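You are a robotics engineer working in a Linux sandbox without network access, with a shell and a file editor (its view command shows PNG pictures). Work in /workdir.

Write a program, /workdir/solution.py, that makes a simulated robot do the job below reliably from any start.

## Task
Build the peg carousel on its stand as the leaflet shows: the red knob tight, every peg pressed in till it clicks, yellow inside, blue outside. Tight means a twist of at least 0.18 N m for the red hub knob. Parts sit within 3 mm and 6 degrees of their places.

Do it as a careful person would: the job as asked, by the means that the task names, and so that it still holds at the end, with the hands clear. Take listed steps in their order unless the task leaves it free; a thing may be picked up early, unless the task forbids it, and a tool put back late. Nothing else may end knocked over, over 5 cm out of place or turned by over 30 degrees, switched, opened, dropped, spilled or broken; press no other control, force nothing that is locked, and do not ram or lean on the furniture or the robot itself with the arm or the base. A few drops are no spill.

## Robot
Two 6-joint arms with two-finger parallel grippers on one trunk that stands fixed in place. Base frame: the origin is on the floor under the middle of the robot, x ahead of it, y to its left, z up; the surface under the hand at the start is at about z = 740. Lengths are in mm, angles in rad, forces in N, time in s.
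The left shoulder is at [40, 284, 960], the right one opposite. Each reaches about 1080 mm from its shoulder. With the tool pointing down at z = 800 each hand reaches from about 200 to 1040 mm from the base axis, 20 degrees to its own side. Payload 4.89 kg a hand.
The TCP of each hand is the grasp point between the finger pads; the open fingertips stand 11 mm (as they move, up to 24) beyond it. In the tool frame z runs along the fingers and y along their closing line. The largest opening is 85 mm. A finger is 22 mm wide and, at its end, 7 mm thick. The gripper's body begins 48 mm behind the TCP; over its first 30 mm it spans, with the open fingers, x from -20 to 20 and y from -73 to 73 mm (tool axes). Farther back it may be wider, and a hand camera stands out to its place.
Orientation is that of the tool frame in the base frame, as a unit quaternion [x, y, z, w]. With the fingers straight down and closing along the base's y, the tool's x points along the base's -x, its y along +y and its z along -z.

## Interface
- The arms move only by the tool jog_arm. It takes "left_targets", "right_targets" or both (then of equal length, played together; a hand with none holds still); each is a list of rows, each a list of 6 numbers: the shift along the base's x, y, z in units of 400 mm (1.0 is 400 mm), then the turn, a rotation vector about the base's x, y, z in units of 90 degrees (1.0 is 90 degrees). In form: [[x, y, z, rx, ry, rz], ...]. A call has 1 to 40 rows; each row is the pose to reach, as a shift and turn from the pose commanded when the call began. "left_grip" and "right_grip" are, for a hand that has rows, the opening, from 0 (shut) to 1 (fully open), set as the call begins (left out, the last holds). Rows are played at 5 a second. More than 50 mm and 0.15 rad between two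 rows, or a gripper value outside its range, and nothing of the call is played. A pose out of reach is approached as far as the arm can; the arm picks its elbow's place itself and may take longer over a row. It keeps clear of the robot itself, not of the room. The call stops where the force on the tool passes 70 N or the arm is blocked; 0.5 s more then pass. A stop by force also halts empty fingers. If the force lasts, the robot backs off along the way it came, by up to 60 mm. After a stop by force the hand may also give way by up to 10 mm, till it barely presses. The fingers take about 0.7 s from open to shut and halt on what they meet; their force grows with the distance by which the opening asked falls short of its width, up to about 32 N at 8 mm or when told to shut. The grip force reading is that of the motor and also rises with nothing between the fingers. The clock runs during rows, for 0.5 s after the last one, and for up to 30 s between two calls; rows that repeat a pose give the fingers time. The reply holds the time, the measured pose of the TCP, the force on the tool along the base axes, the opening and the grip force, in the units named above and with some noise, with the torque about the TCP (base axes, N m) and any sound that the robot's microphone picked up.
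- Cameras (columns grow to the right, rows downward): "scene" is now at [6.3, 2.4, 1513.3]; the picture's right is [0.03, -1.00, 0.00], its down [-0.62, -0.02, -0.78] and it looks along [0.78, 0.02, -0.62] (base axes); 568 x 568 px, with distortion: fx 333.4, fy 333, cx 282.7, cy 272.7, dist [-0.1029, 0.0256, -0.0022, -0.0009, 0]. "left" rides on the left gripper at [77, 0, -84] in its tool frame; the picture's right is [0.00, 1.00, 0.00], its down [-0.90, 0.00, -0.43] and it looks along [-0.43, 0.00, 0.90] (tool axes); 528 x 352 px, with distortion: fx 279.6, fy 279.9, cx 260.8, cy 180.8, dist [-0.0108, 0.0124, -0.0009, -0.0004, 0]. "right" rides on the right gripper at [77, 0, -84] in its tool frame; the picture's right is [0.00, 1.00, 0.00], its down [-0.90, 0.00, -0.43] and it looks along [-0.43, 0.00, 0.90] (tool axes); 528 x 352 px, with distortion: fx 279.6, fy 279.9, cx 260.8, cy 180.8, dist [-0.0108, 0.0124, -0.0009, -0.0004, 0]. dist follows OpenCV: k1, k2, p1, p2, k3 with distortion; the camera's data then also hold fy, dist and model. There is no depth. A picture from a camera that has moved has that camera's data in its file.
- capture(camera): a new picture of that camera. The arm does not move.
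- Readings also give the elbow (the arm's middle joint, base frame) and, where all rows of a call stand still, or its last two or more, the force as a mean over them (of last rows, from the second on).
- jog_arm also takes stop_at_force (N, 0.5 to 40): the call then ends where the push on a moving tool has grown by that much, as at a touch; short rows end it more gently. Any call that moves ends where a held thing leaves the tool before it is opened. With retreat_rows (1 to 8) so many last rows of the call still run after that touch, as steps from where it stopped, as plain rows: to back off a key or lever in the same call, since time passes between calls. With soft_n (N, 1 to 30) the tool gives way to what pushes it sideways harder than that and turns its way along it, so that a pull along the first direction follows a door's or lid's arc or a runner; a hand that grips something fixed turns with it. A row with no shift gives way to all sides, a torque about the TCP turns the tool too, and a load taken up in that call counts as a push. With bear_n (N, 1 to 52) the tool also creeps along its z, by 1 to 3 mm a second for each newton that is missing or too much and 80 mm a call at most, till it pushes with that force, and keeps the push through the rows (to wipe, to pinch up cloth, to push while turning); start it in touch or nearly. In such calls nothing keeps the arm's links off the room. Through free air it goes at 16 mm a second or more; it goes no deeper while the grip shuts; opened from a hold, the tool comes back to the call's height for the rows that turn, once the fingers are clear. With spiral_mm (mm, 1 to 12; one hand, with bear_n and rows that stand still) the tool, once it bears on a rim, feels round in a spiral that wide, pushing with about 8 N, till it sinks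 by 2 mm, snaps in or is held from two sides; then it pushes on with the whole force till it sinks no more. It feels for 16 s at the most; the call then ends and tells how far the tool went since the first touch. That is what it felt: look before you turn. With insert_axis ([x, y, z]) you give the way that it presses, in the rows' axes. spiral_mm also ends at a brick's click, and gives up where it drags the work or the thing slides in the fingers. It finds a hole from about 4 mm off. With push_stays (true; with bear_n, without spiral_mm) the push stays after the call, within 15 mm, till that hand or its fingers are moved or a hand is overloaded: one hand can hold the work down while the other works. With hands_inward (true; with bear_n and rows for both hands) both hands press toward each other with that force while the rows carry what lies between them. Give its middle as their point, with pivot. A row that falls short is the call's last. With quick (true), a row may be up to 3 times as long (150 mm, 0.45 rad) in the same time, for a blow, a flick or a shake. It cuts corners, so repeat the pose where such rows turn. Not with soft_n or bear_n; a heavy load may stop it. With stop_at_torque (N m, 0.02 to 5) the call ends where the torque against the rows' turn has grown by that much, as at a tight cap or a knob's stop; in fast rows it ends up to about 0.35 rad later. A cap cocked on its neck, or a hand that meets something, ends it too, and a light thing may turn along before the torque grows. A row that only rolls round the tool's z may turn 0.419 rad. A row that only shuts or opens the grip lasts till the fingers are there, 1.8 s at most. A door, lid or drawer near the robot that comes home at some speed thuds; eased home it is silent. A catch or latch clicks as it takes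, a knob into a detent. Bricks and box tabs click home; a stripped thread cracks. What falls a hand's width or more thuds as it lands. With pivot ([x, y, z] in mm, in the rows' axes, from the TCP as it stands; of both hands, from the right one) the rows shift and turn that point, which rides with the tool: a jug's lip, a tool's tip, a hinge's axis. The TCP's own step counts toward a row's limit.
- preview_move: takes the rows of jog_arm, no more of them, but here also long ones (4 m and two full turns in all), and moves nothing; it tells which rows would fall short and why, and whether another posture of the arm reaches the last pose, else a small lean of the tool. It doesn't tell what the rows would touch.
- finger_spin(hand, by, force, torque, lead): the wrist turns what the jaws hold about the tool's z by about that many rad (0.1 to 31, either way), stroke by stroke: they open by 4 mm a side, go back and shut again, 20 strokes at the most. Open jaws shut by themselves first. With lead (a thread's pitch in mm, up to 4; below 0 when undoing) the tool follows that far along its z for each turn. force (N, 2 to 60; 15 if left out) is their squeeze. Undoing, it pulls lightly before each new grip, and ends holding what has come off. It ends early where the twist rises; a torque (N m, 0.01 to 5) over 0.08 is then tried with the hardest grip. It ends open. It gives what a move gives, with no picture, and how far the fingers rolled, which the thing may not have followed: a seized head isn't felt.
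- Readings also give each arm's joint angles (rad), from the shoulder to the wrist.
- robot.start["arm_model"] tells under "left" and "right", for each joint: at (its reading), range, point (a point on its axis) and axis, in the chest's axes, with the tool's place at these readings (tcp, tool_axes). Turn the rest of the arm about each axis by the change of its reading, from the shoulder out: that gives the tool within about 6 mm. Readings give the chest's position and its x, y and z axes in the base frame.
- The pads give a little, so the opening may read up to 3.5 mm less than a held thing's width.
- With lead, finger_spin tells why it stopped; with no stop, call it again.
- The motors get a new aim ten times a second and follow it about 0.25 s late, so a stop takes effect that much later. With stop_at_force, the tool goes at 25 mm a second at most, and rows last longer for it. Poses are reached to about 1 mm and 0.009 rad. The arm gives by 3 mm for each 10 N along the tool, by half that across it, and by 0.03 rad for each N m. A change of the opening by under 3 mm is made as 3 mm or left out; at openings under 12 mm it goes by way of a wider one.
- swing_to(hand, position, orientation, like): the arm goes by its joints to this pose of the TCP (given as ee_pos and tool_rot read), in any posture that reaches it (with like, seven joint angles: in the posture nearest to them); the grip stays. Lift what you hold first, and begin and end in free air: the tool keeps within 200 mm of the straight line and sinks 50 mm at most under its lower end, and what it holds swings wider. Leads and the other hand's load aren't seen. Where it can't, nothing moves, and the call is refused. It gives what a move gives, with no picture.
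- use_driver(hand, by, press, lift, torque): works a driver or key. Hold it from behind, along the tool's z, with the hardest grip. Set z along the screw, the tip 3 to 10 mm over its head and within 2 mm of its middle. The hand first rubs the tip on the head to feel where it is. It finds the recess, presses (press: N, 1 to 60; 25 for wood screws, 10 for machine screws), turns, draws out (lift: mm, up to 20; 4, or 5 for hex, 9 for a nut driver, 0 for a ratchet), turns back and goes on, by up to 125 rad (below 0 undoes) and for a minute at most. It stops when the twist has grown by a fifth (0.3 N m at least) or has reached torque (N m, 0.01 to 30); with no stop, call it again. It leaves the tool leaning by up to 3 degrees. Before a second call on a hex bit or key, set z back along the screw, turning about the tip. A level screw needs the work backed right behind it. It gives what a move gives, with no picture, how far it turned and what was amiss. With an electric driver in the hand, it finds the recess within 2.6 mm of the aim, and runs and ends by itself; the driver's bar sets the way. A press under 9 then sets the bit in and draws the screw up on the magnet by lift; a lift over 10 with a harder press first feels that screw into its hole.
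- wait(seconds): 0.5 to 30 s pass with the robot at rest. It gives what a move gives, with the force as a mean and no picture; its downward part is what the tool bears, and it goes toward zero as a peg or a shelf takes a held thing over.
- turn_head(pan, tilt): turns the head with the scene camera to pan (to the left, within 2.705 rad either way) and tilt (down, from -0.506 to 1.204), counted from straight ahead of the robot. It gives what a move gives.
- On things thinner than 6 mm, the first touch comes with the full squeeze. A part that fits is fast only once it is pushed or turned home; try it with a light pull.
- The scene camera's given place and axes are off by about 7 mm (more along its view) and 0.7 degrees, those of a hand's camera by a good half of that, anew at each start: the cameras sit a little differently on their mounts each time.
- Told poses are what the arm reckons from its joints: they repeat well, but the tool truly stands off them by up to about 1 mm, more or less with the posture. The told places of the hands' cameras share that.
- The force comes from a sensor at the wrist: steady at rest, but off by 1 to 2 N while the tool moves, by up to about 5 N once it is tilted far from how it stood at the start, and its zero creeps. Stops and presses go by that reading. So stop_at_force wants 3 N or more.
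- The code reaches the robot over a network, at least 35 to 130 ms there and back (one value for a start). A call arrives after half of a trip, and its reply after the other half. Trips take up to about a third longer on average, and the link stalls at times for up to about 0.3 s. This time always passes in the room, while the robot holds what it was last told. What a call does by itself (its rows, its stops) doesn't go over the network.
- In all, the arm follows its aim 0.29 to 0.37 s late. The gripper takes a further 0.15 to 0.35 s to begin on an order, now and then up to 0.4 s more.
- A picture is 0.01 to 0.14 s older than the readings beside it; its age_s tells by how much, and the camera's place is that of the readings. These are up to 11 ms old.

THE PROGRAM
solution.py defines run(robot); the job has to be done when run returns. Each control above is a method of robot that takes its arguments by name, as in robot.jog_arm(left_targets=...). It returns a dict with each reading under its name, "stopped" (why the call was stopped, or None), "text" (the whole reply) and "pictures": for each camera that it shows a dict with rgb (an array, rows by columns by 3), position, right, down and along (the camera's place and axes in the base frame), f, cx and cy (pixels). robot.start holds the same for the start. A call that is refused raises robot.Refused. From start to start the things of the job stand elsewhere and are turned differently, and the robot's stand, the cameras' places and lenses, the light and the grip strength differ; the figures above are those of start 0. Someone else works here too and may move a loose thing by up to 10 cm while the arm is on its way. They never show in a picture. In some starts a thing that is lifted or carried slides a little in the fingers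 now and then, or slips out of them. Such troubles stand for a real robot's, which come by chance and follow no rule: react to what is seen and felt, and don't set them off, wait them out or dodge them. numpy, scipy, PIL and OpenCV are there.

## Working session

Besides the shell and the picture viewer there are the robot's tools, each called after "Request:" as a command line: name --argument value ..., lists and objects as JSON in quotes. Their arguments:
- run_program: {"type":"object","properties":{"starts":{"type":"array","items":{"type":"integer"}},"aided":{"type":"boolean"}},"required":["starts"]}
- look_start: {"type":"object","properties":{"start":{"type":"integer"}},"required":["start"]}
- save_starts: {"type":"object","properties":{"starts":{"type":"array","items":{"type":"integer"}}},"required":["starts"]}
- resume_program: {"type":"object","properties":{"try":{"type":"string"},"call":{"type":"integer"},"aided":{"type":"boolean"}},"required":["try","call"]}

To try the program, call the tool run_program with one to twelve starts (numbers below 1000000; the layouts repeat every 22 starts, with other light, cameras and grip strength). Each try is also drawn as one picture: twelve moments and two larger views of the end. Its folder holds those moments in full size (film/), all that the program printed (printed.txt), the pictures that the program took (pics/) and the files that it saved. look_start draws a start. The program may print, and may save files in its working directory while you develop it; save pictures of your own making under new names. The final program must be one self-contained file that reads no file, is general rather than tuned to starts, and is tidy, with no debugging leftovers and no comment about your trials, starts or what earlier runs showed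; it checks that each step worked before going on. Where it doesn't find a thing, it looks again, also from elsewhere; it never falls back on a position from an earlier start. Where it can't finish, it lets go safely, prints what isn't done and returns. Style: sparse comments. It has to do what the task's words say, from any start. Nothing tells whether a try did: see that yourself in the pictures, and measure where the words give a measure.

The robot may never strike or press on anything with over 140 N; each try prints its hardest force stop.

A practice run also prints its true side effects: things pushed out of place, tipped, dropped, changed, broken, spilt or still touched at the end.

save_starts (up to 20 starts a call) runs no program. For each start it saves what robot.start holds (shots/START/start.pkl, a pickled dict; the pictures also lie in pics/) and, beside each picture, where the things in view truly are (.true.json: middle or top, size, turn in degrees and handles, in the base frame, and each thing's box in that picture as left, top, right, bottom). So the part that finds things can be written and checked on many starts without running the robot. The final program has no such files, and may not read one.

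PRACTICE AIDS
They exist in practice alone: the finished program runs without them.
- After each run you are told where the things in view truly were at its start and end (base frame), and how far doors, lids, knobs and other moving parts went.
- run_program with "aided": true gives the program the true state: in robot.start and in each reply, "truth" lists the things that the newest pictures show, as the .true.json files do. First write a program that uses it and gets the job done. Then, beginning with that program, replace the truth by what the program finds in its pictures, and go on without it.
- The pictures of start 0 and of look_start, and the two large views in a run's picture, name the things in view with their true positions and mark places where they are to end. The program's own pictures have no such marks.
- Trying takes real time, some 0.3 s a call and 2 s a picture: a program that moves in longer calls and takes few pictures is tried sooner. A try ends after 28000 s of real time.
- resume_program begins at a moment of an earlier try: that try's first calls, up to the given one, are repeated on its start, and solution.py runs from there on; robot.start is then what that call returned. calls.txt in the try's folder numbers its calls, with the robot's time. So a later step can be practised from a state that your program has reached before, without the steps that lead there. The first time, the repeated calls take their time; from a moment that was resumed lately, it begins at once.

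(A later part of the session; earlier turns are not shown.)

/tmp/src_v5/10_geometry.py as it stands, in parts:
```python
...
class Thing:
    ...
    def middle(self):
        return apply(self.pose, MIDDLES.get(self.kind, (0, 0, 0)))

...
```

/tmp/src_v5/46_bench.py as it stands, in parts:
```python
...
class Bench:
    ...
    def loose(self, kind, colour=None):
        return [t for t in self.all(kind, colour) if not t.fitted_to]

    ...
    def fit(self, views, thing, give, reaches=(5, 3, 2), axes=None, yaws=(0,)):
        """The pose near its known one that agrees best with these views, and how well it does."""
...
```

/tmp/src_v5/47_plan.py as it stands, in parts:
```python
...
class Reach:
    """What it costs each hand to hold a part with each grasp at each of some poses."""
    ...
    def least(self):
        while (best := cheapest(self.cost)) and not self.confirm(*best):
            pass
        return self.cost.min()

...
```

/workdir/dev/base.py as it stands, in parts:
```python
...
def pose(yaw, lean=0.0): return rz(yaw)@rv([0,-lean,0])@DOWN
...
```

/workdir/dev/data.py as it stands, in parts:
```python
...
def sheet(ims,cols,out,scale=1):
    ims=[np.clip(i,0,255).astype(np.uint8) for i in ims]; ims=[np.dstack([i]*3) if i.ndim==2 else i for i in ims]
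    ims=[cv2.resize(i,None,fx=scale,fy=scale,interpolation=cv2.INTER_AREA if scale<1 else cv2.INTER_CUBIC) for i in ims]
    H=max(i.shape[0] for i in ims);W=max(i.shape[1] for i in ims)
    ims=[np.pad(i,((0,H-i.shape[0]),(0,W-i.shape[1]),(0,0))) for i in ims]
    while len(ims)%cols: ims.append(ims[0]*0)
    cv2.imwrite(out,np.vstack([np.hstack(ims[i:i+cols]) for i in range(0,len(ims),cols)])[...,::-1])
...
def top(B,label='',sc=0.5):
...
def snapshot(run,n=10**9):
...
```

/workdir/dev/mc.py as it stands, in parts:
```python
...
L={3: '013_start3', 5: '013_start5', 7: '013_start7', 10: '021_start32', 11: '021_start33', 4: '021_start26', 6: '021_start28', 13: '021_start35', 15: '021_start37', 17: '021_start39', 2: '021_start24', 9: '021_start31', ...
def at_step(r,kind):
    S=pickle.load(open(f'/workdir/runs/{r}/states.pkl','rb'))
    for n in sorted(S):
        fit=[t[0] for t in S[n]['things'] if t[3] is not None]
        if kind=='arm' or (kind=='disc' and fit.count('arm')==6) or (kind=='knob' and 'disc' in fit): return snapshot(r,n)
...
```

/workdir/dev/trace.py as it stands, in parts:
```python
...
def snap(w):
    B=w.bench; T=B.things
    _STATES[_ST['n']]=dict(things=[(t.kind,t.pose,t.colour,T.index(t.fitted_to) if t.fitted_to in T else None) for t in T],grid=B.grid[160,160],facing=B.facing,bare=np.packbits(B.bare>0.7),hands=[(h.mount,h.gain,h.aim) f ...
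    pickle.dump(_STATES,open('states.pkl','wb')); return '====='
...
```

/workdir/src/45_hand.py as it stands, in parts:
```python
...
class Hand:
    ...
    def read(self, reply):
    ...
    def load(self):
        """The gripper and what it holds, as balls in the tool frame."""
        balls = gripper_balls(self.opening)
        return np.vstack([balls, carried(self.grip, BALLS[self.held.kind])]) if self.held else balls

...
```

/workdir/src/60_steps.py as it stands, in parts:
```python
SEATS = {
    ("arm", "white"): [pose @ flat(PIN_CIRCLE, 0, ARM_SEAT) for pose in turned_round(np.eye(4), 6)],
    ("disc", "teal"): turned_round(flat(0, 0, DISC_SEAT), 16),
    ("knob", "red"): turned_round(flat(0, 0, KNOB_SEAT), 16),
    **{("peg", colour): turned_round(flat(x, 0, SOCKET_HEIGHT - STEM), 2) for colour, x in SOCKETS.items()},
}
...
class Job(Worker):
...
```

```bash
cd /workdir; cat src/60_steps.py; cat dev/mc.py; cat /tmp/t.py; cat dev/mk.sh; cat dev/trace.py dev/go.py
```

```text
SEATS = {
    ("arm", "white"): [pose @ flat(PIN_CIRCLE, 0, ARM_SEAT) for pose in turned_round(np.eye(4), 6)],
    ("disc", "teal"): turned_round(flat(0, 0, DISC_SEAT), 16),
    ("knob", "red"): turned_round(flat(0, 0, KNOB_SEAT), 16),
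    **{("peg", colour): turned_round(flat(x, 0, SOCKET_HEIGHT - STEM), 2) for colour, x in SOCKETS.items()},
}
KNOB_TORQUE, KNOB_PITCH = 0.3, 1.25
HARDEST_PRESS = 50.0


class Job(Worker):
    def persist(self, step, *arguments):
        setback = None
        for _ in range(7):
            try:
                if setback and self.bench:
                    self.recover(setback.thing)
                return step(*arguments)
            except Setback as latest:
                print(f"Setback: {latest}.")
                setback = latest
        raise setback

    def fetch(self, sort, goals):
        """Grips a loose part so that it can be taken to one of these poses, moving it first if need be."""
        bench, planner, upright = self.bench, self.planner, sort[0] == "knob"

        def rank(way):
            # What lies on top goes first, and so do pegs that the growing carousel would hem in.
            distance = min(np.linalg.norm(way.part.middle - bench.stand.middle), 270)
            return way.cost - 10 * way.part.middle[2] + (distance if way.part.kind == "peg" else 0)

        for _ in range(12):
            parts = sorted(bench.loose(*sort), key=lambda part: np.linalg.norm(part.middle[:2]))
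            if any(self.shift(planner.righting(part)) for part in parts if part.rest):
                continue
            standing = [part for part in parts if not part.rest]
            ways = [planner.carry(part, [goal for goal in goals if has_entered(part, goal)] or goals, upright)
                    for part in standing]
            if any(ways):
                way = min(filter(None, ways), key=rank)
                self.pick(way)
                return way
            if not (any(self.shift(planner.stopover(part, goals, upright)) for part in standing)
                    or any(self.shift(planner.clearing(part)) for part in parts) or any(map(self.drag, parts))):
                break
        raise Setback(f"no {sort[1]} {sort[0]} can be found and reached", next(iter(bench.loose(*sort)), None))

    def fit_part(self, sort):
        bench, kind = self.bench, sort[0]
        bases = bench.fitted("arm") if kind == "peg" else [bench.stand]
        vacant = [(base, seat) for base, seat in itertools.product(bases, SEATS[sort])
                  if all(gap_between(base.pose @ seat, part.pose)[0] > 10 for part in bench.fitted(kind))]
        goals = [base.pose @ seat for base, seat in vacant]
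        way = self.fetch(sort, goals)
        hand, part = way.hand, way.part
        base, seat = next(place for place, goal in zip(vacant, goals) if goal is way.goal)
        if not has_entered(part, way.goal):
            self.lift(hand)
            self.travel(hand, hand.over(way.goal, LIFT[kind]))
            view = hand.look()
            if kind == "peg" and bench.in_view(view, base, circle(7, STEM) + seat[:3, 3]) < 0.7:
                view = self.look_aside(hand) or view
            self.check_grip(hand, view)
            self.refit_stand([view])
            if kind == "peg":
                self.refit_arm([view], base)
            self.slip_on(hand, base.pose @ seat)
        if kind == "peg":
            self.click_in(hand, base, seat)
        elif kind == "knob":
            self.tighten(hand, base.pose @ seat)
        else:
            self.leave(hand, base.pose @ seat)
        part.pose, part.fitted_to = base.pose @ seat, base

    def leave(self, hand, goal):
        """Lets the held part go, and sees that it stays at its goal."""
        part = hand.held
        self.let_go(hand)
        part.pose = goal
        pose, share = self.bench.fit([hand.look()], part, (2, 2, 0, 0, 0, 0.03), yaws=(0, -3, 3))
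        if share < 0.5 or gap_between(pose, goal)[0] > 2.8:
            raise Setback(f"the {part.name} does not sit in its place", part)

    def tighten(self, hand, seat):
        knob, hand.held = hand.held, None
        height = knob.pose[2, 3] - seat[2, 3]
        for _ in range(9):
            hand.spin(12.5, torque=KNOB_TORQUE, lead=KNOB_PITCH)
            tight = "torque asked" in hand.stopped
            knob.pose = shifted(seat, max(height - 2, 0) * UP)
            knob.pose, share = self.bench.fit([hand.look()], knob, (0.2, 0.2, 5, 0, 0, 0), (8, 5, 3, 2))
            height = knob.pose[2, 3] - seat[2, 3]
            if share < 0.3:
                raise Setback("the red knob has come off its post", knob)
            if tight and height < 2.5:
                hand.line(backed(hand.aim, "knob"), 12)
                return
            place = seat[:3, 3] + (max(height + 2, 4.5) + fingertip(WIDTH["knob"])) * UP
            hand.line(shifted(hand.aim, place - hand.aim[:3, 3]), opening=OPEN["knob"])
            if tight:
                # It binds before it is home: ease it off, and turn it on again.
                hand.spin(-1.5, lead=-KNOB_PITCH)
        raise Setback("the red knob does not get tight", knob)

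    @staticmethod
    def press(hand, lowest):
        """Presses down till it clicks, and tells whether it did."""
        clicks = hand.clicks
        for _ in range(14):
            if hand.clicks > clicks or hand.force[2] > HARDEST_PRESS or hand.pose[2, 3] < lowest:
                break
            hand.line(shifted(hand.aim, -2.5 * UP))
        if hand.clicks > clicks and hand.force[2] < 15:
            hand.line(shifted(hand.aim, -2.5 * UP))
        hand.ease()
        return hand.clicks > clicks

    def click_in(self, hand, arm, seat):
        peg = hand.held
        clicked = self.press(hand, hand.over(arm.pose @ seat, -5)[2, 3])
        if clicked:
            self.straighten(hand, arm, seat)
        self.let_go(hand)
        if not clicked:
            self.push_home(peg, arm.pose @ seat)

    def push_home(self, peg, goal):
        """Presses on a peg's top, where the grip alone could not make it click."""
        peg.pose = shifted(goal, 5 * UP)
        for hand, home in self.planner.touches([apply(goal, (0, 0, PEG_HEIGHT))], [peg])[:1]:
            self.make_way_for(hand)
            self.travel(hand, shifted(home, 2 * HOVER * UP), 0)
            touched = not hand.line(shifted(home, -3 * UP), stop_at_force=4)
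            is_home = touched and (self.press(hand, home[2, 3] - 3) or abs(hand.pose[2, 3] - home[2, 3]) < 1.8)
            hand.line(shifted(home, 2 * HOVER * UP), 10)
            if is_home:
                return
        raise Setback(f"the {peg.name} does not click", peg)

    def slot_of(self, arm):
        slots = self.bench.stand.pose @ np.array(SEATS["arm", "white"])
        return min(slots, key=lambda slot: gap_between(slot, arm.pose)[0])

    def refit_arm(self, views, arm):
        """Finds how an arm is turned within the play of its slot."""
        turned = wrap(yaw_of(arm.pose) - yaw_of(self.slot_of(arm))) / DEG
        pose, share = self.bench.fit(views, arm, (0.3, 0.3, 0, 0, 0, 0.03), yaws=(0, *(np.arange(-4, 5, 2) - turned)))
        if share > 0.6:
            self.bench.move(arm, pose)

    def straighten(self, hand, arm, seat):
        """Swings an arm to the middle of its slot by the held peg, which sits in it."""
        slot, peg = self.slot_of(arm), hand.held.pose
        shift = ((slot @ seat)[:3, 3] - peg[:3, 3]) @ slot[:3, 1] * slot[:3, 1]
        turn = wrap(yaw_of(slot) - yaw_of(peg), np.pi)
        hand.line(frame(peg[:3, 3] + shift, turn * UP) @ frame(-peg[:3, 3]) @ hand.pose, 3, stop_at_force=15)
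        self.bench.move(arm, slot)

    def inspect(self):
        """Looks the carousel over, sets crooked arms straight, and tells whether all was as it should be."""
        bench = self.bench
        views = self.look_round(bench.stand.middle, 280)
        self.refit_stand(views)
        for arm in bench.fitted("arm"):
            self.refit_arm(views, arm)
        for peg in bench.fitted("peg"):
            shown = [bench.shows(view, peg, peg.colour) for view in views if bench.in_view(view, peg) > 0.7]
            if len(shown) > 1 and max(shown) < 0.15:
                raise Setback(f"a {peg.name} has come out", peg)
        for peg in bench.fitted("peg", "blue"):
            arm = peg.fitted_to
            if gap_between(arm.pose, self.slot_of(arm))[1] > 1.0 * DEG and (way := self.planner.carry(peg, [peg.pose])):
                seat = inverse(arm.pose) @ peg.pose
                self.pick(way)
                self.straighten(way.hand, arm, seat)
                self.let_go(way.hand)
                peg.pose = arm.pose @ seat
                return False
        return True

    def undone(self):
        fitted = {sort: len(self.bench.fitted(*sort)) if self.bench else 0 for sort in STOCK}
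        return {sort: count - fitted[sort] for sort, count in STOCK.items() if fitted[sort] < count}

    def build(self):
        self.persist(self.get_bearings)
        for _ in range(12):
            for sort, count in self.undone().items():
                if sort[0] == "peg":
                    self.persist(self.inspect)
                for _ in range(count):
                    self.persist(self.fit_part, sort)
            if self.persist(self.inspect) and not self.undone():
                return
        raise Setback("an arm stays crooked in its slot")

    def stand_clear(self):
        if self.bench:
            self.free_hands()
            for hand in self.hands:
                self.park(hand)


def run(robot):
    job, faults = Job(robot), []
    for step in (job.build, job.stand_clear):
        try:
            step()
        except Exception as fault:
            faults.append(str(fault))
    faults += [f"{count} x {colour} {kind} not fitted" for (kind, colour), count in job.undone().items()]
    print(f"Not done: {'; '.join(faults)}." if faults else "The carousel is built.")
# Monte Carlo: move one part by up to 100 mm, see whether the planner copes
exec(open('/workdir/dev/data.py').read())
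for f in sorted(glob.glob('/workdir/src/[5-6]*.py')): exec(compile(open(f).read(),f,'exec'))
L={3: '013_start3', 5: '013_start5', 7: '013_start7', 10: '021_start32', 11: '021_start33', 4: '021_start26', 6: '021_start28', 13: '021_start35', 15: '021_start37', 17: '021_start39', 2: '021_start24', 9: '021_start31', 14: '021_start36', 18: '021_start40', 19: '021_start41'}
def at_step(r,kind):
    S=pickle.load(open(f'/workdir/runs/{r}/states.pkl','rb'))
    for n in sorted(S):
        fit=[t[0] for t in S[n]['things'] if t[3] is not None]
        if kind=='arm' or (kind=='disc' and fit.count('arm')==6) or (kind=='knob' and 'disc' in fit): return snapshot(r,n)
def solve(B,P,part):
    kind=part.kind; up=kind=='knob'; out=[]
    goals=[B.stand.pose@s for s in SEATS[kind,part.colour]]
    for _ in range(6):
        if P.carry(part,goals,up): return out+['ok']
        if m:=P.stopover(part,goals,up): out.append('via'); part.pose=m.goal
        elif m:=P.clearing(part): out.append('clear'); m.part.pose=m.goal
        elif m:=P.drag(part): out.append('drag'); B.move(m[0],shifted(m[0].pose,m[3]))
        else: break
    return out+['STUCK']
if __name__=='__main__':
    rng=np.random.default_rng(int(sys.argv[1])); kinds=sys.argv[3:]
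    for i in range(int(sys.argv[2])):
        l=rng.choice(list(L)); kind=rng.choice(kinds); B,P,n=at_step(L[l],kind)
        part=rng.choice(B.loose(kind)); home=part.pose
        for _ in range(50):
            a=rng.uniform(0,6.3); d=rng.uniform(40,100); part.pose=shifted(home,(d*np.cos(a),d*np.sin(a),0))
            if Obstacles([t for t in B.things if t is not part]).room(carried(part.pose,BALLS[kind]),5,-np.inf)>3: break
        else: continue
        if kind=='arm': B.things=[t for t in B.things if t.kind!='arm' or t is part]
        p=part.middle; t=time.time(); res=solve(B,P,part)
        print(l,kind,p[:2].round(),'reach',round(min(np.hypot(*(p-h.kin.shoulder)[:2]) for h in P.hands)),'hub',round(np.hypot(*(p-B.stand.middle)[:2])),*res,'%.0fs'%(time.time()-t),flush=True)
__name__='x'
exec(open('/workdir/dev/mc.py').read())
import re
for line in open(sys.argv[1]):
    if 'STUCK' in line:
        l,kind,x,y=re.match(r'(\d+) (\w+) \[\s*(\S+)\s+(\S+?)\s*\]',line).groups(); B,P,n=at_step(L[int(l)],kind); p=np.array([float(x),float(y),0])
        part=min(B.loose(kind),key=lambda t:np.linalg.norm((t.middle-p)[:2])); part.pose=shifted(part.pose,(p-part.middle)*(1,1,0))
        if kind=='arm': B.things=[t for t in B.things if t.kind!='arm' or t is part]
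        print(line.split('STUCK')[0],*solve(B,P,part))
#!/bin/bash
# usage: mk.sh [extra dev files]
cd /workdir; cat src/[0-9]*.py "$@" > solution.py; python3 -m py_compile solution.py && wc -l solution.py; rm -rf __pycache__


import pickle,time,traceback,warnings; warnings.filterwarnings("ignore","Gimbal")
np.set_printoptions(precision=2,suppress=True,linewidth=220)
_LOG=open('log.txt','w',buffering=1); _VIEWS=[]; _ST={'t':0,'n':0}
def log(*a): print('%4d %6.1f'%(_ST['n'],_ST['t']),*a,file=_LOG)
def P6(T): return '%s rpy%s'%(T[:3,3],Rotation.from_matrix(T[:3,:3]).as_euler('xyz',degrees=True).round(1))
class Spy:
    def __init__(s,r): s._r=r; s.start=r.start; s.Refused=r.Refused
    def __getattr__(s,name):
        f=getattr(s._r,name)
        def call(**k):
            _ST['n']+=1
            try: r=f(**k)
            except s.Refused as e: log('REFUSED',name,e); raise
            if name=='capture': return r
            _ST['t']=r.get('t',_ST['t']); side=k.get('hand') or ('left' if 'left_targets' in k else 'right')
            keys=tuple(x+':' for x in r); extra=[l for l in r['text'].split('\n') if l and not l.startswith(('t:','left_','right_','chest','head pan','truth','left joints allow','right joints allow'))]
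            log('   ',name[:4],side[0],len(k.get(side+'_targets',())),{a:(round(b,2) if isinstance(b,float) else b) for a,b in k.items() if 'targets' not in a and a!='hand'} or '','p',r[side+'_ee_pos'],'F',r[side+'_wrist_force'],'o',r[side+'_opening'],' | '.join(extra).replace('the force on the tool changed by as much as was asked; the commanded pose now lies on the row\'s line, as far along as the tool got','FORCE'))
            _ST['r']=r
            return r
        return call
def _wrap(owner,name,before=None,after=None):
    f=owner[name] if isinstance(owner,dict) else getattr(owner,name,None)
    if f is None: return
    def g(*a,**k):
        if before: log(name,before(*a,**k))
        t=time.process_time()
        try: r=f(*a,**k)
        except Setback as e: log('SETBACK in',name,e); raise
        if after: log('  ',name,after(r,*a,**k),'(%.1fs)'%(time.process_time()-t) if time.process_time()-t>0.5 else '')
        return r
    if isinstance(owner,dict): owner[name]=g
    else: setattr(owner,name,g)
def _look(v,h):
    _VIEWS.append(dict(n=_ST['n'],side=h.side,tool=h.pose,opening=h.opening,mount=h.mount,gain=h.gain,held=h.held and (h.held.kind,h.held.colour,h.held.pose),things=[(t.kind,t.colour,t.pose,bool(t.fitted_to)) for t in _ST['w'].bench.things] if _ST.get('w') and _ST['w'].bench else []))
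    pickle.dump(_VIEWS,open('views.pkl','wb')); return h.side
_wrap(Hand,'look',None,_look)
_wrap(globals(),'fit_pose',None,lambda r,m,pose,*a,**k:'share %.2f moved %s'%(r[1],P6(inverse(pose)@r[0])) if not _ST.get('quiet') else '')
_wrap(globals(),'calibrate',None,lambda r,*a:'mount %s stand %s share %.2f'%(r[0]*(1,1,1,57.3,57.3,57.3),r[1][:3,3],r[2]))
_n=Bench.notice; _l=log
def _notice(s,*a,**k):
    global log
    log=lambda *a:None
    try: r=_n(s,*a,**k)
    finally: log=_l
    log('   notice loose',{k:len(s.loose(k)) for k in('arm','disc','knob','peg')}); return r
Bench.notice=_notice
_wrap(Worker,'__init__',lambda s,*a:_ST.update(w=s))
_wrap(Worker,'pick',lambda s,w:'%s %s rest %d %s lean %.0f'%(w.hand.side,w.part.name,w.part.rest,P6(w.part.pose),np.arcsin((w.part.pose@w.grasp)[2,0])/-DEG))
_wrap(Worker,'set_down',lambda s,h,spot,*a,**k:P6(spot))
_wrap(Worker,'slip_on',lambda s,h,spot,*a,**k:P6(spot))
def _quiet(name,after):
    f=getattr(Bench,name)
    def g(s,*a,**k):
        global log
        old=log; log=lambda *a:None; p0=getattr(a[1],'pose',None)
        try: r=f(s,*a,**k)
        finally: log=old
        log('  ',name,after(r,s,p0,*a,**k)); return r
    setattr(Bench,name,g)
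_quiet('fit',lambda r,s,p0,v,t,*a,**k:'%s share %.2f moved %s'%(t.kind,r[1],P6(inverse(p0)@r[0])))
_quiet('spot_stray',lambda r,*a:r is not None and P6(r))
_quiet('notice_stray',lambda r,s,*a:'missing %s last %s rest %d %s'%(s.missing(),s.things[-1].name,s.things[-1].rest,P6(s.things[-1].pose)))
_STATES={}
def snap(w):
    B=w.bench; T=B.things
    _STATES[_ST['n']]=dict(things=[(t.kind,t.pose,t.colour,T.index(t.fitted_to) if t.fitted_to in T else None) for t in T],grid=B.grid[160,160],facing=B.facing,bare=np.packbits(B.bare>0.7),hands=[(h.mount,h.gain,h.aim) for h in w.hands])
    pickle.dump(_STATES,open('states.pkl','wb')); return '====='
def restore(w,d):
    T=[Thing(*t[:3]) for t in d['things']]
    for t,e in zip(T,d['things']): t.fitted_to=None if e[3] is None else T[e[3]]
    w.bench=B=Bench(frame(d['grid'])); B.stand=T[0]; B.things=T; B.facing=d['facing']; B.bare[:]=np.unpackbits(d['bare'])[:B.bare.size].reshape(B.bare.shape); w.planner=Planner(B,w.hands)
    for h,e in zip(w.hands,d['hands']): h.mount,h.gain,h.aim=e
def revive(robot,run,n):
    w=Job(Spy(robot)); _ST['n']=n; restore(w,pickle.load(open(f'/workdir/runs/{run}/states.pkl','rb'))[n]); return w
for _name in ('drag','recover','tighten','inspect','check_grip','leave','push_home','put_away','straighten','search'): _wrap(Job,_name,lambda *a,**k:'')
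for _name in ('clearing','righting','stopover','drag'): _wrap(Planner,_name,None,lambda r,s,p,*a:'PLAN %s %s %s'%(p.name,p.middle.round(),bool(r)))
def _tb(name):
    f=getattr(Job,name)
    def g(s):
        try: return f(s)
        except Setback: raise
        except Exception: log('CRASH',traceback.format_exc()); raise
    setattr(Job,name,g)
_tb('build'); _tb('stand_clear')
_lw=Worker.lower
def _lower(*a,**k): r=_lw(*a,**k); log('   lower HEIGHT %.1f'%r); return r
Worker.lower=staticmethod(_lower)
_wrap(Job,'fit_part',lambda s,sort:'%s %s'%(sort,snap(s)))
_wrap(Job,'inspect',None,lambda r,s:'ARMS %s'%np.array([wrap(yaw_of(a.pose)-yaw_of(s.slot_of(a)))/DEG for a in s.bench.fitted('arm')]).round(1))
_run=run
def run(robot):
    t=time.process_time(); _run(Spy(robot)); log('cpu %.0f'%(time.process_time()-t))
```

```bash
cd /workdir; cat dev/data.py; ls runs | tail -30; ls runs/026_start20 runs/026_start20/film; cat runs/026_start20/printed.txt
```

```text
import pickle,glob,sys,time
for f in sorted(glob.glob('/workdir/src/[0-4]*.py')): exec(compile(open(f).read(),f,'exec'))
np.set_printoptions(precision=2,suppress=True,linewidth=200)
STARTS=[1,2,3,5,7,8,9,12,14,16,18,19]
def raw(s): return pickle.load(open(f'/workdir/runs/006_start{s}/views.pkl','rb'))
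def views(s): return {k:View(d['pic'],d['tool'],d['opening']) for k,d in raw(s).items()}
def sheet(ims,cols,out,scale=1):
    ims=[np.clip(i,0,255).astype(np.uint8) for i in ims]; ims=[np.dstack([i]*3) if i.ndim==2 else i for i in ims]
    ims=[cv2.resize(i,None,fx=scale,fy=scale,interpolation=cv2.INTER_AREA if scale<1 else cv2.INTER_CUBIC) for i in ims]
    H=max(i.shape[0] for i in ims);W=max(i.shape[1] for i in ims)
    ims=[np.pad(i,((0,H-i.shape[0]),(0,W-i.shape[1]),(0,0))) for i in ims]
    while len(ims)%cols: ims.append(ims[0]*0)
    cv2.imwrite(out,np.vstack([np.hstack(ims[i:i+cols]) for i in range(0,len(ims),cols)])[...,::-1])
def calviews(s):
    C=pickle.load(open('/workdir/dev/cal.pkl','rb')); V=views(s)
    for k,v in V.items(): x=C[s,k[0]]; v.remount(np.r_[x[3:6],x[6:9]/300])
    return V,flat(*C[s,'l'][:3])
def old(n,run='004_start0'):
    x0=np.load('/workdir/dev/x0.npy'); d=pickle.load(open(f'/workdir/runs/{run}/{n}.pkl','rb')); side='left' if n[0] in 'LAG' else 'right'; r=d['r']
    x=x0[8:14] if side=='left' else x0[14:20]
    return View(d['pic'],frame(r[side+'_ee_pos'],Rotation.from_quat(r[side+'_tool_rot']).as_rotvec()),r[side+'_opening'],np.r_[x[:3],x[3:]/200])
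def plane(o,u,w,a0,a1,b0,b1,res):
    A,B=np.meshgrid(np.arange(a0,a1,res),np.arange(b1,b0,-res)); return np.array(o,float)+A[...,None]*u+B[...,None]*w
def grid(im,a0,b1,res,step=5):
    im=np.ascontiguousarray(np.clip(im,0,255).astype(np.uint8)); h,w=im.shape[:2]
    for k in range(-200,200,step):
        x=int(round((k-a0)/res)); y=int(round((b1-k)/res))
        if 0<=x<w: im[::8,x]=(255,0,0); k%(2*step) or cv2.putText(im,str(k),(x+1,10),0,0.35,(255,0,255),1)
        if 0<=y<h: im[y,::8]=(255,0,0); k%(2*step) or cv2.putText(im,str(k),(0,y-2),0,0.35,(255,0,255),1)
    return im
import json
def rec(run): return {d['n']:d for d in pickle.load(open(f'/workdir/runs/{run}/views.pkl','rb'))}
_REC={}
def rview(run,n):
    R=_REC.get(run) or _REC.setdefault(run,rec(run)); d=R[n]; F=sorted([f for f in glob.glob(f'/workdir/runs/{run}/pics/*t.png') if '/000_' not in f],key=lambda f:int(f.split('/')[-1].split('_')[0]))
    assert len(F)==len(R),(len(F),len(R))
    b=F[list(R).index(n)][:-4]; p=json.load(open(b+'.json')); p['rgb']=cv2.imread(b+'.png')[...,::-1]
    return View(p,d['tool'],d['opening'],d['mount'],d['gain'])
def drawn(run,n,scale=1,over=True):
    v=rview(run,n); im=cv2.resize(np.clip(v.rgb,0,255).astype(np.uint8),None,fx=scale,fy=scale,interpolation=cv2.INTER_CUBIC)
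    for k,c,p,pl in _REC[run][n]['things'] if over else ():
        for sh in () if k in('stand','leaflet') else BODIES[k] if p[2,2]<.7 else FACES.get(k,BODIES[k]):
            px=(v.project(apply(p,sh))+0.5)*scale-0.5
            if abs(px).max()<3000: cv2.polylines(im,[cv2.convexHull(np.round(px*8).astype(np.int32))],True,(255,0,255),1,cv2.LINE_AA,3)
    im=np.ascontiguousarray(im[::-1,::-1]); cv2.putText(im,str(n),(4,16),0,0.6,(255,255,0),2); return im
def state(run,n):
    d=rec(run)[n]
    class Rb: start=pickle.load(open('/workdir/shots/0/start.pkl','rb'))
    T=[]
    for k,c,p,pl in d['things']: t=Thing(k,p,c); t.fitted_to=T[0] if pl else None; T.append(t)
    B=Bench(T[0].pose); B.things=[B.stand]+T[1:]; H=[Hand(Rb,x) for x in('left','right')]
    for h in H: h.pose=h.aim=Planner.parked(h)
    h=H[d['side']=='right']; h.pose=h.aim=d['tool']; h.opening=d['opening']
    if d['held']: h.take(min([t for t in T if t.kind==d['held'][0]],key=lambda t:gap_between(t.pose,d['held'][2])[0]))
    return B,Planner(B,H),h
class Rb: pass
def bench_of(s):
    V,H=calviews(s); rb=Rb(); rb.start=pickle.load(open(f'/workdir/shots/{s}/start.pkl','rb'))
    H=H@flat(0,0,0,hub_yaw([v for k,v in V.items() if 'cal' in k],H))
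    for side in 'lr':
        g=white_balance([v for k,v in V.items() if 'cal' in k and k[0]==side],H)
        for k,v in V.items():
            if k[0]==side: v.rgb*=np.float32(g)
    B=Bench(H); P=Planner(B,[Hand(rb,x) for x in('left','right')])
    for k,v in V.items(): B.notice(v) if 'sur' in k else B.map_ground(v)
    B.find_leaflet(); return B,P,V
COL=dict(white=(255,255,255),teal=(0,200,200),red=(255,40,40),blue=(60,90,255),yellow=(255,230,0),wood=(200,150,80))
def top(B,label='',sc=0.5):
    W,Hh=int(1300*sc),int(850*sc); ys,xs=np.meshgrid(650-np.arange(W)/sc,1350-np.arange(Hh)/sc)
    bare=View.pick(B.bare,(np.stack([xs,ys],-1)-B.grid[0,0,:2])[...,::-1]/4); im=np.ascontiguousarray((bare[...,None]*(40,80,50)).astype(np.uint8))
    px=lambda p:np.round(np.c_[(650-p[:,1])*sc,(1350-p[:,0])*sc]).astype(np.int32)
    for y in(-420,420):
        for r in (900,1000,1100): cv2.circle(im,tuple(px(np.array([[60,y]]))[0].tolist()),int(r*sc),(70,70,70),1)
    for t in B.things:
        for s in SOLIDS[t.kind][:1 if t.kind=='leaflet' else 9]: cv2.polylines(im,[cv2.convexHull(px(apply(t.pose,corners(s))))],True,COL[t.colour],1)
    cv2.putText(im,str(label),(5,20),0,0.7,(255,255,0),2); return im
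def crop(run,n,p,half=40,scale=3,over=False):
    v=rview(run,n); im=drawn(run,n,scale,over)[::-1,::-1]; c=np.round((v.project(np.array(p,float))+0.5)*scale).astype(int); h=int(half*scale)
    im=np.pad(im,((h,h),(h,h),(0,0))); c=np.clip(c,0,[im.shape[1]-2*h,im.shape[0]-2*h]); im=np.ascontiguousarray(im[c[1]:c[1]+2*h,c[0]:c[0]+2*h][::-1,::-1]); cv2.putText(im,str(n),(4,16),0,0.5,(255,255,0),1); return im
def snapshot(run,n=10**9):
    S=pickle.load(open(f'/workdir/runs/{run}/states.pkl','rb')); n=max(k for k in S if k<=n); d=S[n]
    rb=Rb(); rb.start=pickle.load(open('/workdir/shots/0/start.pkl','rb')); H=[Hand(rb,x) for x in('left','right')]
    T=[Thing(*t[:3]) for t in d['things']]
    for t,e in zip(T,d['things']): t.fitted_to=None if e[3] is None else T[e[3]]
    B=Bench(frame(d['grid'])); B.stand=T[0]; B.things=T; B.facing=d['facing']; B.bare[:]=np.unpackbits(d['bare'])[:B.bare.size].reshape(B.bare.shape)
    for h in H: h.pose=h.aim=Planner.parked(h)
    return B,Planner(B,H),n
023_start38
023_start44
023_start45
023_start49
023_start52
024_start1102
024_start1104
024_start1106
024_start1109
024_start1110
024_start1111
024_start1113
024_start1114
024_start1115
024_start1117
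024_start1118
024_start1119
025_start1110
026_start20
026_start21
026_start2200
026_start2201
026_start2203
026_start2205
026_start2207
026_start2208
026_start2212
026_start2216
026_start2220
026_start2221
runs/026_start20:
calls.txt
film
film.png
pics
printed.txt
solution.py

runs/026_start20/film:
00_0s.png
01_24s.png
02_49s.png
03_70s.png
04_89s.png
05_106s.png
06_136s.png
07_162s.png
08_192s.png
09_232s.png
10_275s.png
11_307s.png
Setback: no teal disc can be found and reached.
Setback: no teal disc can be found and reached.
Setback: no teal disc can be found and reached.
Setback: no teal disc can be found and reached.
Setback: no teal disc can be found and reached.
Setback: no teal disc can be found and reached.
Setback: no teal disc can be found and reached.
Not done: no teal disc can be found and reached; 1 x teal disc not fitted; 1 x red knob not fitted; 6 x yellow peg not fitted; 6 x blue peg not fitted.
```

Request:
look_start --start 20

```text
t: 0.0
left_ee_pos: [614.5, 359.1, 1115.7]
left_tool_rot: [0.0, 1.0, 0.001, 0.0]
left_wrist_force: [0.0, 0.0, 0.0]
left_torque: [0.0, 0.0, 0.0]
left_opening: 85.0
left_grasp_force: 0.1
left_joint angles: [-0.133, 0.119, 0.0, 1.515, 1.634, 1.571, -0.133]
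left_elbow: [110.1, 419.9, 1382.0]
right_ee_pos: [419.7, -545.9, 1078.2]
right_tool_rot: [0.0, 1.0, 0.0, 0.0]
right_wrist_force: [0.0, 0.0, 0.0]
right_torque: [0.0, 0.0, 0.0]
right_opening: 85.0
right_grasp_force: 0.0
right_joint angles: [-0.695, -0.318, 0.0, 2.0, 1.682, 1.571, -0.696]
right_elbow: [-37.0, -329.9, 1364.1]
chest position: [-0.1, -0.1, 960.1]
chest axes: [[1.0, -0.0001, 0.0], [0.0001, 1.0, 0.0], [0.0, 0.0, 1.0]]
head pan, tilt: [0.129, 0.6]
pictures: runs/027_start20/pics/000_scene.png, runs/027_start20/pics/000_right.png, runs/027_start20/pics/000_left.png
```

View /workdir/runs/027_start20/pics/000_scene.png

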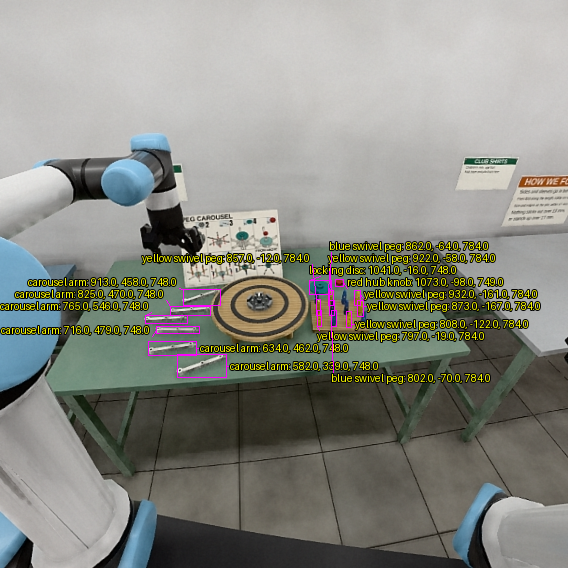

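View /workdir/runs/026_start20/film.png

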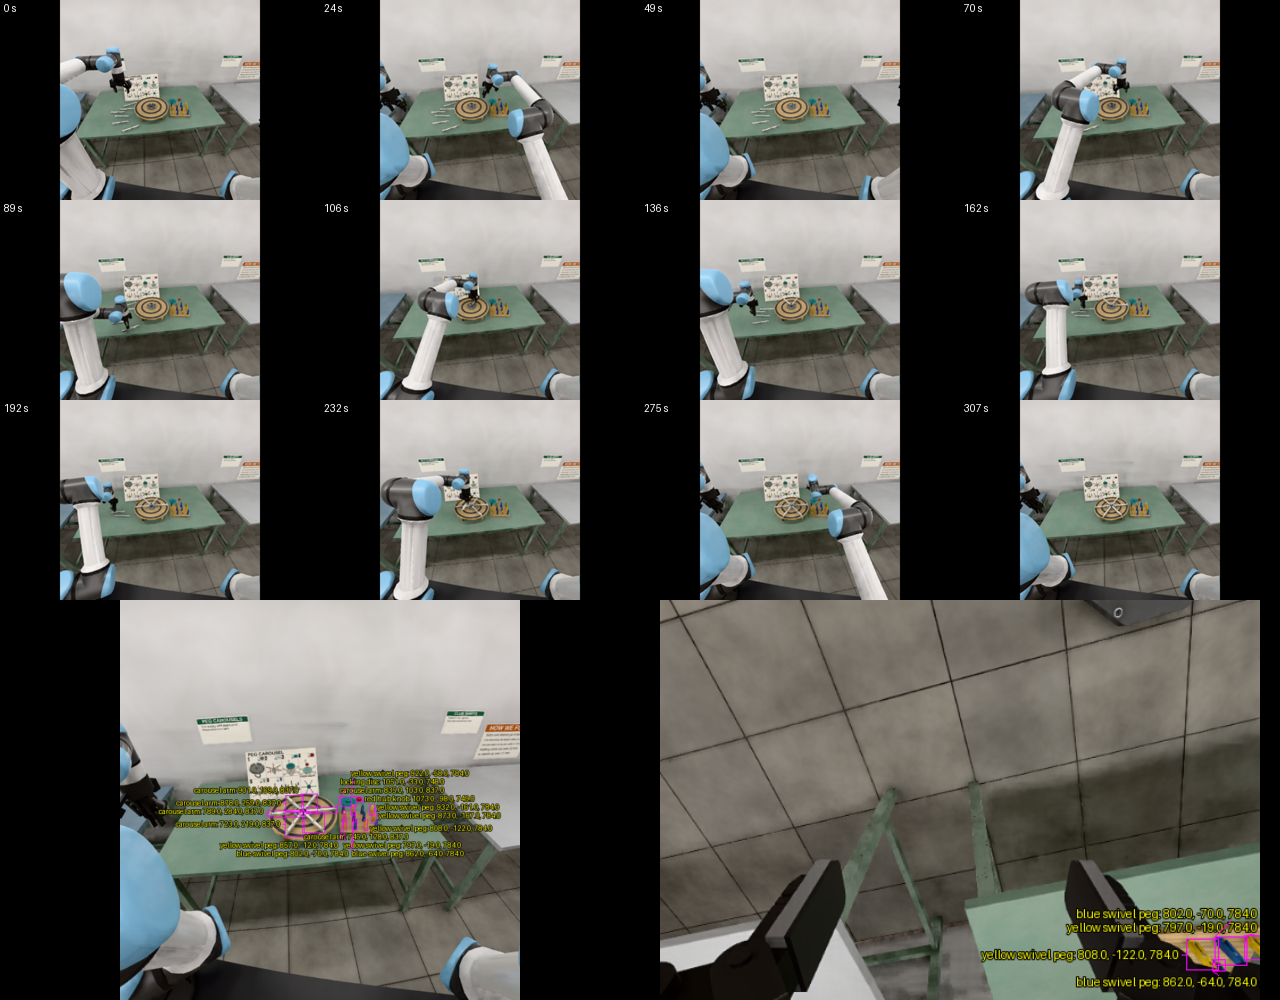

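```bash
cd /workdir; cat > dev/upto_disc.py <<'E'
_fp=Job.fit_part
def _fp2(s,sort):
    if sort[0]=='disc': snap(s); raise RuntimeError('stop before disc')
    return _fp(s,sort)
Job.fit_part=_fp2
E
dev/mk.sh dev/trace.py dev/upto_disc.py dev/go.py; python3 - <<'E'
import pickle,pprint
d=pickle.load(open('/workdir/shots/0/start.pkl','rb'))
pprint.pprint(d['arm_model']['right'],width=200)
E
```

```text
1959 solution.py
{'at': [0.02705, 0.24051, 0.0, 1.46957, 1.71025, 1.57027, 0.02653],
 'axis': [[0.0, 0.0, 1.0], [-0.027, 0.9996, 0.0], [0.0, 0.0, 0.0], [-0.027, 0.9996, 0.0], [0.027, -0.9996, 0.0], [-0.9996, -0.027, -0.0002], [0.0002, 0.0006, -1.0]],
 'point': [[60.0, -420.0, 0.0], [56.3, -282.1, 0.0], [56.3, -282.1, 0.0], [161.0, -410.3, 412.8], [549.0, -399.8, 358.4], [545.6, -272.8, 358.4], [645.6, -270.1, 258.4]],
 'range': [[-2.96706, 2.96706], [-1.65806, 1.95477], [0.0, 0.0], [0.03491, 2.86234], [-1.15192, 4.76475], [-2.96706, 2.96706], [-3.05433, 3.05433]],
 'slides': [False, False, False, False, False, False, False],
 'tcp': [645.6, -270.0, 116.4],
 'tool_axes': [[-1.0, -0.0005, -0.0002], [-0.0005, 1.0, 0.0006], [0.0002, 0.0006, -1.0]]}
```

Request:
run_program --starts '[20,2205,21]' --aided true

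```text
start 20: the program ran to its end; ended at 245 s after 136 calls; force stops 0; side effects: none; picture: runs/028_start20/film.png
truly, at the start (base frame, mm): carousel arm middle [634.0, 462.0, 748.0], turned -70.0 degrees; carousel arm middle [582.0, 339.0, 748.0], turned -56.0 degrees; carousel arm middle [716.0, 479.0, 748.0], turned -82.0 degrees; carousel arm middle [765.0, 546.0, 748.0], turned -77.0 degrees; carousel arm middle [825.0, 470.0, 748.0], turned -75.0 degrees; carousel arm middle [913.0, 458.0, 748.0], turned -53.0 degrees; locking disc middle [1041.0, -16.0, 748.0], turned -70.0 degrees; red hub knob middle [1073.0, -98.0, 749.0], turned -52.0 degrees; yellow swivel peg middle [797.0, -19.0, 784.0], turned -84.0 degrees; yellow swivel peg middle [873.0, -167.0, 784.0], turned -84.0 degrees; yellow swivel peg middle [922.0, -58.0, 784.0], turned -84.0 degrees; yellow swivel peg middle [808.0, -122.0, 784.0], turned -84.0 degrees; yellow swivel peg middle [857.0, -12.0, 784.0], turned -84.0 degrees; yellow swivel peg middle [932.0, -161.0, 784.0], turned -84.0 degrees; blue swivel peg middle [862.0, -64.0, 784.0], turned -84.0 degrees; blue swivel peg middle [802.0, -70.0, 784.0], turned -84.0 degrees
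truly, at the end (base frame, mm): carousel arm middle [836.0, 104.0, 837.0], turned -76.0 degrees; carousel arm middle [901.0, 169.0, 837.0], turned -15.0 degrees; carousel arm middle [723.0, 219.0, 837.0], turned 165.0 degrees; carousel arm middle [746.0, 128.0, 837.0], turned -135.0 degrees; carousel arm middle [789.0, 284.0, 837.0], turned 104.0 degrees; carousel arm middle [878.0, 259.0, 837.0], turned 45.0 degrees; locking disc middle [1041.0, -16.0, 748.0], turned -70.0 degrees; red hub knob middle [1073.0, -98.0, 749.0], turned -52.0 degrees; yellow swivel peg middle [797.0, -19.0, 784.0], turned -84.0 degrees; yellow swivel peg middle [873.0, -167.0, 784.0], turned -84.0 degrees; yellow swivel peg middle [922.0, -58.0, 784.0], turned -84.0 degrees; yellow swivel peg middle [808.0, -122.0, 784.0], turned -84.0 degrees; yellow swivel peg middle [857.0, -12.0, 784.0], turned -84.0 degrees; yellow swivel peg middle [932.0, -161.0, 784.0], turned -84.0 degrees; blue swivel peg middle [862.0, -64.0, 784.0], turned -84.0 degrees; blue swivel peg middle [802.0, -70.0, 784.0], turned -84.0 degrees
Not done: stop before disc; 1 x teal disc not fitted; 1 x red knob not fitted; 6 x yellow peg not fitted; 6 x blue peg not fitted.

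start 2205: the program ran to its end; ended at 259 s after 148 calls; force stops 0; side effects: none; picture: runs/028_start2205/film.png
truly, at the start (base frame, mm): carousel arm middle [594.0, 396.0, 748.0], turned -68.0 degrees; carousel arm middle [661.0, 415.0, 748.0], turned -58.0 degrees; carousel arm middle [719.0, 464.0, 748.0], turned -84.0 degrees; carousel arm middle [778.0, 469.0, 748.0], turned -79.0 degrees; carousel arm middle [924.0, 466.0, 748.0], turned -56.0 degrees; carousel arm middle [822.0, 533.0, 748.0], turned -60.0 degrees; locking disc middle [997.0, 14.0, 748.0], turned -75.0 degrees; red hub knob middle [1061.0, -83.0, 749.0], turned -69.0 degrees; yellow swivel peg middle [802.0, -71.0, 784.0], turned -102.0 degrees; yellow swivel peg middle [829.0, -236.0, 784.0], turned -102.0 degrees; yellow swivel peg middle [909.0, -146.0, 784.0], turned -102.0 degrees; yellow swivel peg middle [781.0, -172.0, 784.0], turned -102.0 degrees; yellow swivel peg middle [861.0, -83.0, 784.0], turned -102.0 degrees; yellow swivel peg middle [888.0, -248.0, 784.0], turned -102.0 degrees; blue swivel peg middle [850.0, -134.0, 784.0], turned -102.0 degrees; blue swivel peg middle [792.0, -122.0, 784.0], turned -102.0 degrees
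truly, at the end (base frame, mm): carousel arm middle [784.0, 272.0, 837.0], turned 103.0 degrees; carousel arm middle [872.0, 245.0, 837.0], turned 43.0 degrees; carousel arm middle [716.0, 208.0, 837.0], turned 163.0 degrees; carousel arm middle [737.0, 117.0, 837.0], turned -137.0 degrees; carousel arm middle [893.0, 154.0, 837.0], turned -17.0 degrees; carousel arm middle [826.0, 91.0, 837.0], turned -77.0 degrees; locking disc middle [997.0, 14.0, 748.0], turned -75.0 degrees; red hub knob middle [1061.0, -83.0, 749.0], turned -69.0 degrees; yellow swivel peg middle [802.0, -71.0, 784.0], turned -102.0 degrees; yellow swivel peg middle [829.0, -236.0, 784.0], turned -102.0 degrees; yellow swivel peg middle [909.0, -146.0, 784.0], turned -102.0 degrees; yellow swivel peg middle [781.0, -172.0, 784.0], turned -102.0 degrees; yellow swivel peg middle [861.0, -83.0, 784.0], turned -102.0 degrees; yellow swivel peg middle [888.0, -248.0, 784.0], turned -102.0 degrees; blue swivel peg middle [850.0, -134.0, 784.0], turned -102.0 degrees; blue swivel peg middle [792.0, -122.0, 784.0], turned -102.0 degrees
Setback: the white arm is not where it was.
Not done: stop before disc; 1 x teal disc not fitted; 1 x red knob not fitted; 6 x yellow peg not fitted; 6 x blue peg not fitted.

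start 21: the program ran to its end; ended at 291 s after 158 calls; force stops 0; side effects: none; picture: runs/028_start21/film.png
truly, at the start (base frame, mm): carousel arm middle [669.0, 262.0, 748.0], turned -72.0 degrees; carousel arm middle [784.0, 312.0, 748.0], turned -92.0 degrees; carousel arm middle [837.0, 206.0, 748.0], turned -81.0 degrees; carousel arm middle [888.0, 292.0, 748.0], turned -93.0 degrees; carousel arm middle [931.0, 229.0, 748.0], turned -95.0 degrees; carousel arm middle [1063.0, 263.0, 748.0], turned -118.0 degrees; locking disc middle [963.0, -235.0, 748.0], turned -97.0 degrees; red hub knob middle [984.0, -420.0, 749.0], turned -60.0 degrees; yellow swivel peg middle [749.0, -271.0, 784.0], turned -124.0 degrees; yellow swivel peg middle [712.0, -434.0, 784.0], turned -124.0 degrees; yellow swivel peg middle [819.0, -381.0, 784.0], turned -124.0 degrees; yellow swivel peg middle [691.0, -357.0, 784.0], turned -124.0 degrees; yellow swivel peg middle [799.0, -305.0, 784.0], turned -124.0 degrees; yellow swivel peg middle [761.0, -468.0, 784.0], turned -124.0 degrees; blue swivel peg middle [770.0, -348.0, 784.0], turned -124.0 degrees; blue swivel peg middle [720.0, -314.0, 784.0], turned -124.0 degrees
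truly, at the end (base frame, mm): carousel arm middle [848.0, 61.0, 837.0], turned 88.0 degrees; carousel arm middle [766.0, 18.0, 837.0], turned 148.0 degrees; carousel arm middle [763.0, -75.0, 837.0], turned -152.0 degrees; carousel arm middle [926.0, 12.0, 837.0], turned 28.0 degrees; carousel arm middle [925.0, -80.0, 837.0], turned -31.0 degrees; carousel arm middle [842.0, -124.0, 837.0], turned -91.0 degrees; locking disc middle [963.0, -235.0, 748.0], turned -97.0 degrees; red hub knob middle [984.0, -420.0, 749.0], turned -60.0 degrees; yellow swivel peg middle [749.0, -271.0, 784.0], turned -124.0 degrees; yellow swivel peg middle [712.0, -434.0, 784.0], turned -124.0 degrees; yellow swivel peg middle [819.0, -381.0, 784.0], turned -124.0 degrees; yellow swivel peg middle [691.0, -357.0, 784.0], turned -124.0 degrees; yellow swivel peg middle [799.0, -305.0, 784.0], turned -124.0 degrees; yellow swivel peg middle [761.0, -468.0, 784.0], turned -124.0 degrees; blue swivel peg middle [770.0, -348.0, 784.0], turned -124.0 degrees; blue swivel peg middle [720.0, -314.0, 784.0], turned -124.0 degrees
Not done: stop before disc; 1 x teal disc not fitted; 1 x red knob not fitted; 6 x yellow peg not fitted; 6 x blue peg not fitted.
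```

```bash
cd /workdir; nproc; ls runs | grep -E "^02[134]" | tr '\n' ' '; python3 - <<'E'
import re
s=open('dev/mc.py').read()
s=s.replace("19: '021_start41'}","19: '021_start41', 20:'028_start20', 21:'028_start21', 0:'023_start22', 1:'023_start23', 8:'023_start30', 12:'023_start34', 16:'023_start38'}")
s=s.replace("""(kind=='disc' and fit.count('arm')==6) or (kind=='knob' and 'disc' in fit): return snapshot(r,n)""","""fit.count('arm')==6: break
    B,P,n=snapshot(r,n)
    if kind=='knob':
        for d in B.loose('disc'): d.pose=B.stand.pose@SEATS['disc','teal'][0]; d.fitted_to=B.stand
    return B,P,n""")
open('dev/mc.py','w').write(s)
E
cat > /tmp/m.py <<'E'
__name__='x'
exec(open('/workdir/dev/mc.py').read())
ims=[]
for l in sorted(L):
    B,P,n=at_step(L[l],'disc'); ims.append(top(B,l,0.3))
    d=B.loose('disc')[0]; c=Reach(P,d,[d.pose]).least()
    B,P,n=at_step(L[l],'knob'); k=B.loose('knob')[0]
    r=lambda t:round(min(np.hypot(*(t.middle-h.kin.shoulder)[:2]) for h in P.hands))
    print(l,B.stand.middle[:2].round(),'disc',d.middle[:2].round(),r(d),round(c,1),'knob',k.middle[:2].round(),r(k),round(Reach(P,k,[k.pose]).least(),1))
sheet(ims,5,'/tmp/a.png')
E
python3 /tmp/m.py
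```

```text
2
021_start24 021_start26 021_start28 021_start31 021_start32 021_start33 021_start35 021_start36 021_start37 021_start39 021_start40 021_start41 023_start22 023_start23 023_start25 023_start27 023_start29 023_start30 023_start34 023_start38 023_start44 023_start45 023_start49 023_start52 024_start1102 024_start1104 024_start1106 024_start1109 024_start1110 024_start1111 024_start1113 024_start1114 024_start1115 024_start1117 024_start1118 024_start1119 0 [828.  34.] disc [1083. -162.] 1055 48.9 knob [ 972. -270.] 925 8.7
1 [ 795. -185.] disc [ 974. -470.] 916 6.1 knob [ 818. -499.] 762 0.0
2 [807. 140.] disc [1023.  -46.] 1033 39.9 knob [1050. -196.] 1015 33.1
3 [824. -26.] disc [ 970. -241.] 928 9.7 knob [1001. -347.] 943 12.8
4 [838.  93.] disc [ 983. -149.] 962 17.0 knob [1074. -171.] 1044 44.0
5 [805. 182.] disc [998.  15.] 1021 48.0 knob [1062.  -82.] 1057 inf
6 [825.  10.] disc [1036. -210.] 998 27.4 knob [1047. -341.] 990 24.9
7 [830.  61.] disc [ 994. -163.] 968 19.0 knob [ 954. -317.] 900 3.1
8 [711. 458.] disc [926. 391.] 866 0.0 knob [965. 265.] 919 6.9
9 [ 828. -183.] disc [ 900. -418.] 840 0.0 knob [ 839. -564.] 793 0.1
10 [850.  60.] disc [1079. -181.] 1046 45.5 knob [ 933. -259.] 888 0.0
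11 [834.  38.] disc [1034. -219.] 995 26.5 knob [ 956. -344.] 899 2.7
12 [851.  58.] disc [1049. -172.] 1019 34.5 knob [ 945. -287.] 895 1.7
13 [825. 118.] disc [ 964. -131.] 949 14.5 knob [1077. -151.] 1052 47.5
14 [ 833. -152.] disc [ 904. -425.] 844 0.1 knob [ 787. -526.] 735 0.0
15 [836. -32.] disc [ 978. -215.] 940 17.4 knob [1011. -349.] 953 15.0
16 [ 710. -421.] disc [ 704. -711.] 707 0.0 knob [ 599. -755.] 634 0.0
17 [ 818. -160.] disc [ 888. -406.] 828 0.0 knob [ 863. -524.] 810 0.1
18 [847. -76.] disc [ 945. -270.] 897 2.7 knob [ 919. -414.] 859 0.0
19 [819.  39.] disc [1002. -197.] 968 18.8 knob [1053. -311.] 999 27.9
20 [812. 193.] disc [1040.  -16.] 1060 inf knob [1073.  -99.] 1063 inf
21 [845. -31.] disc [ 962. -234.] 921 8.1 knob [ 984. -419.] 924 8.5
```

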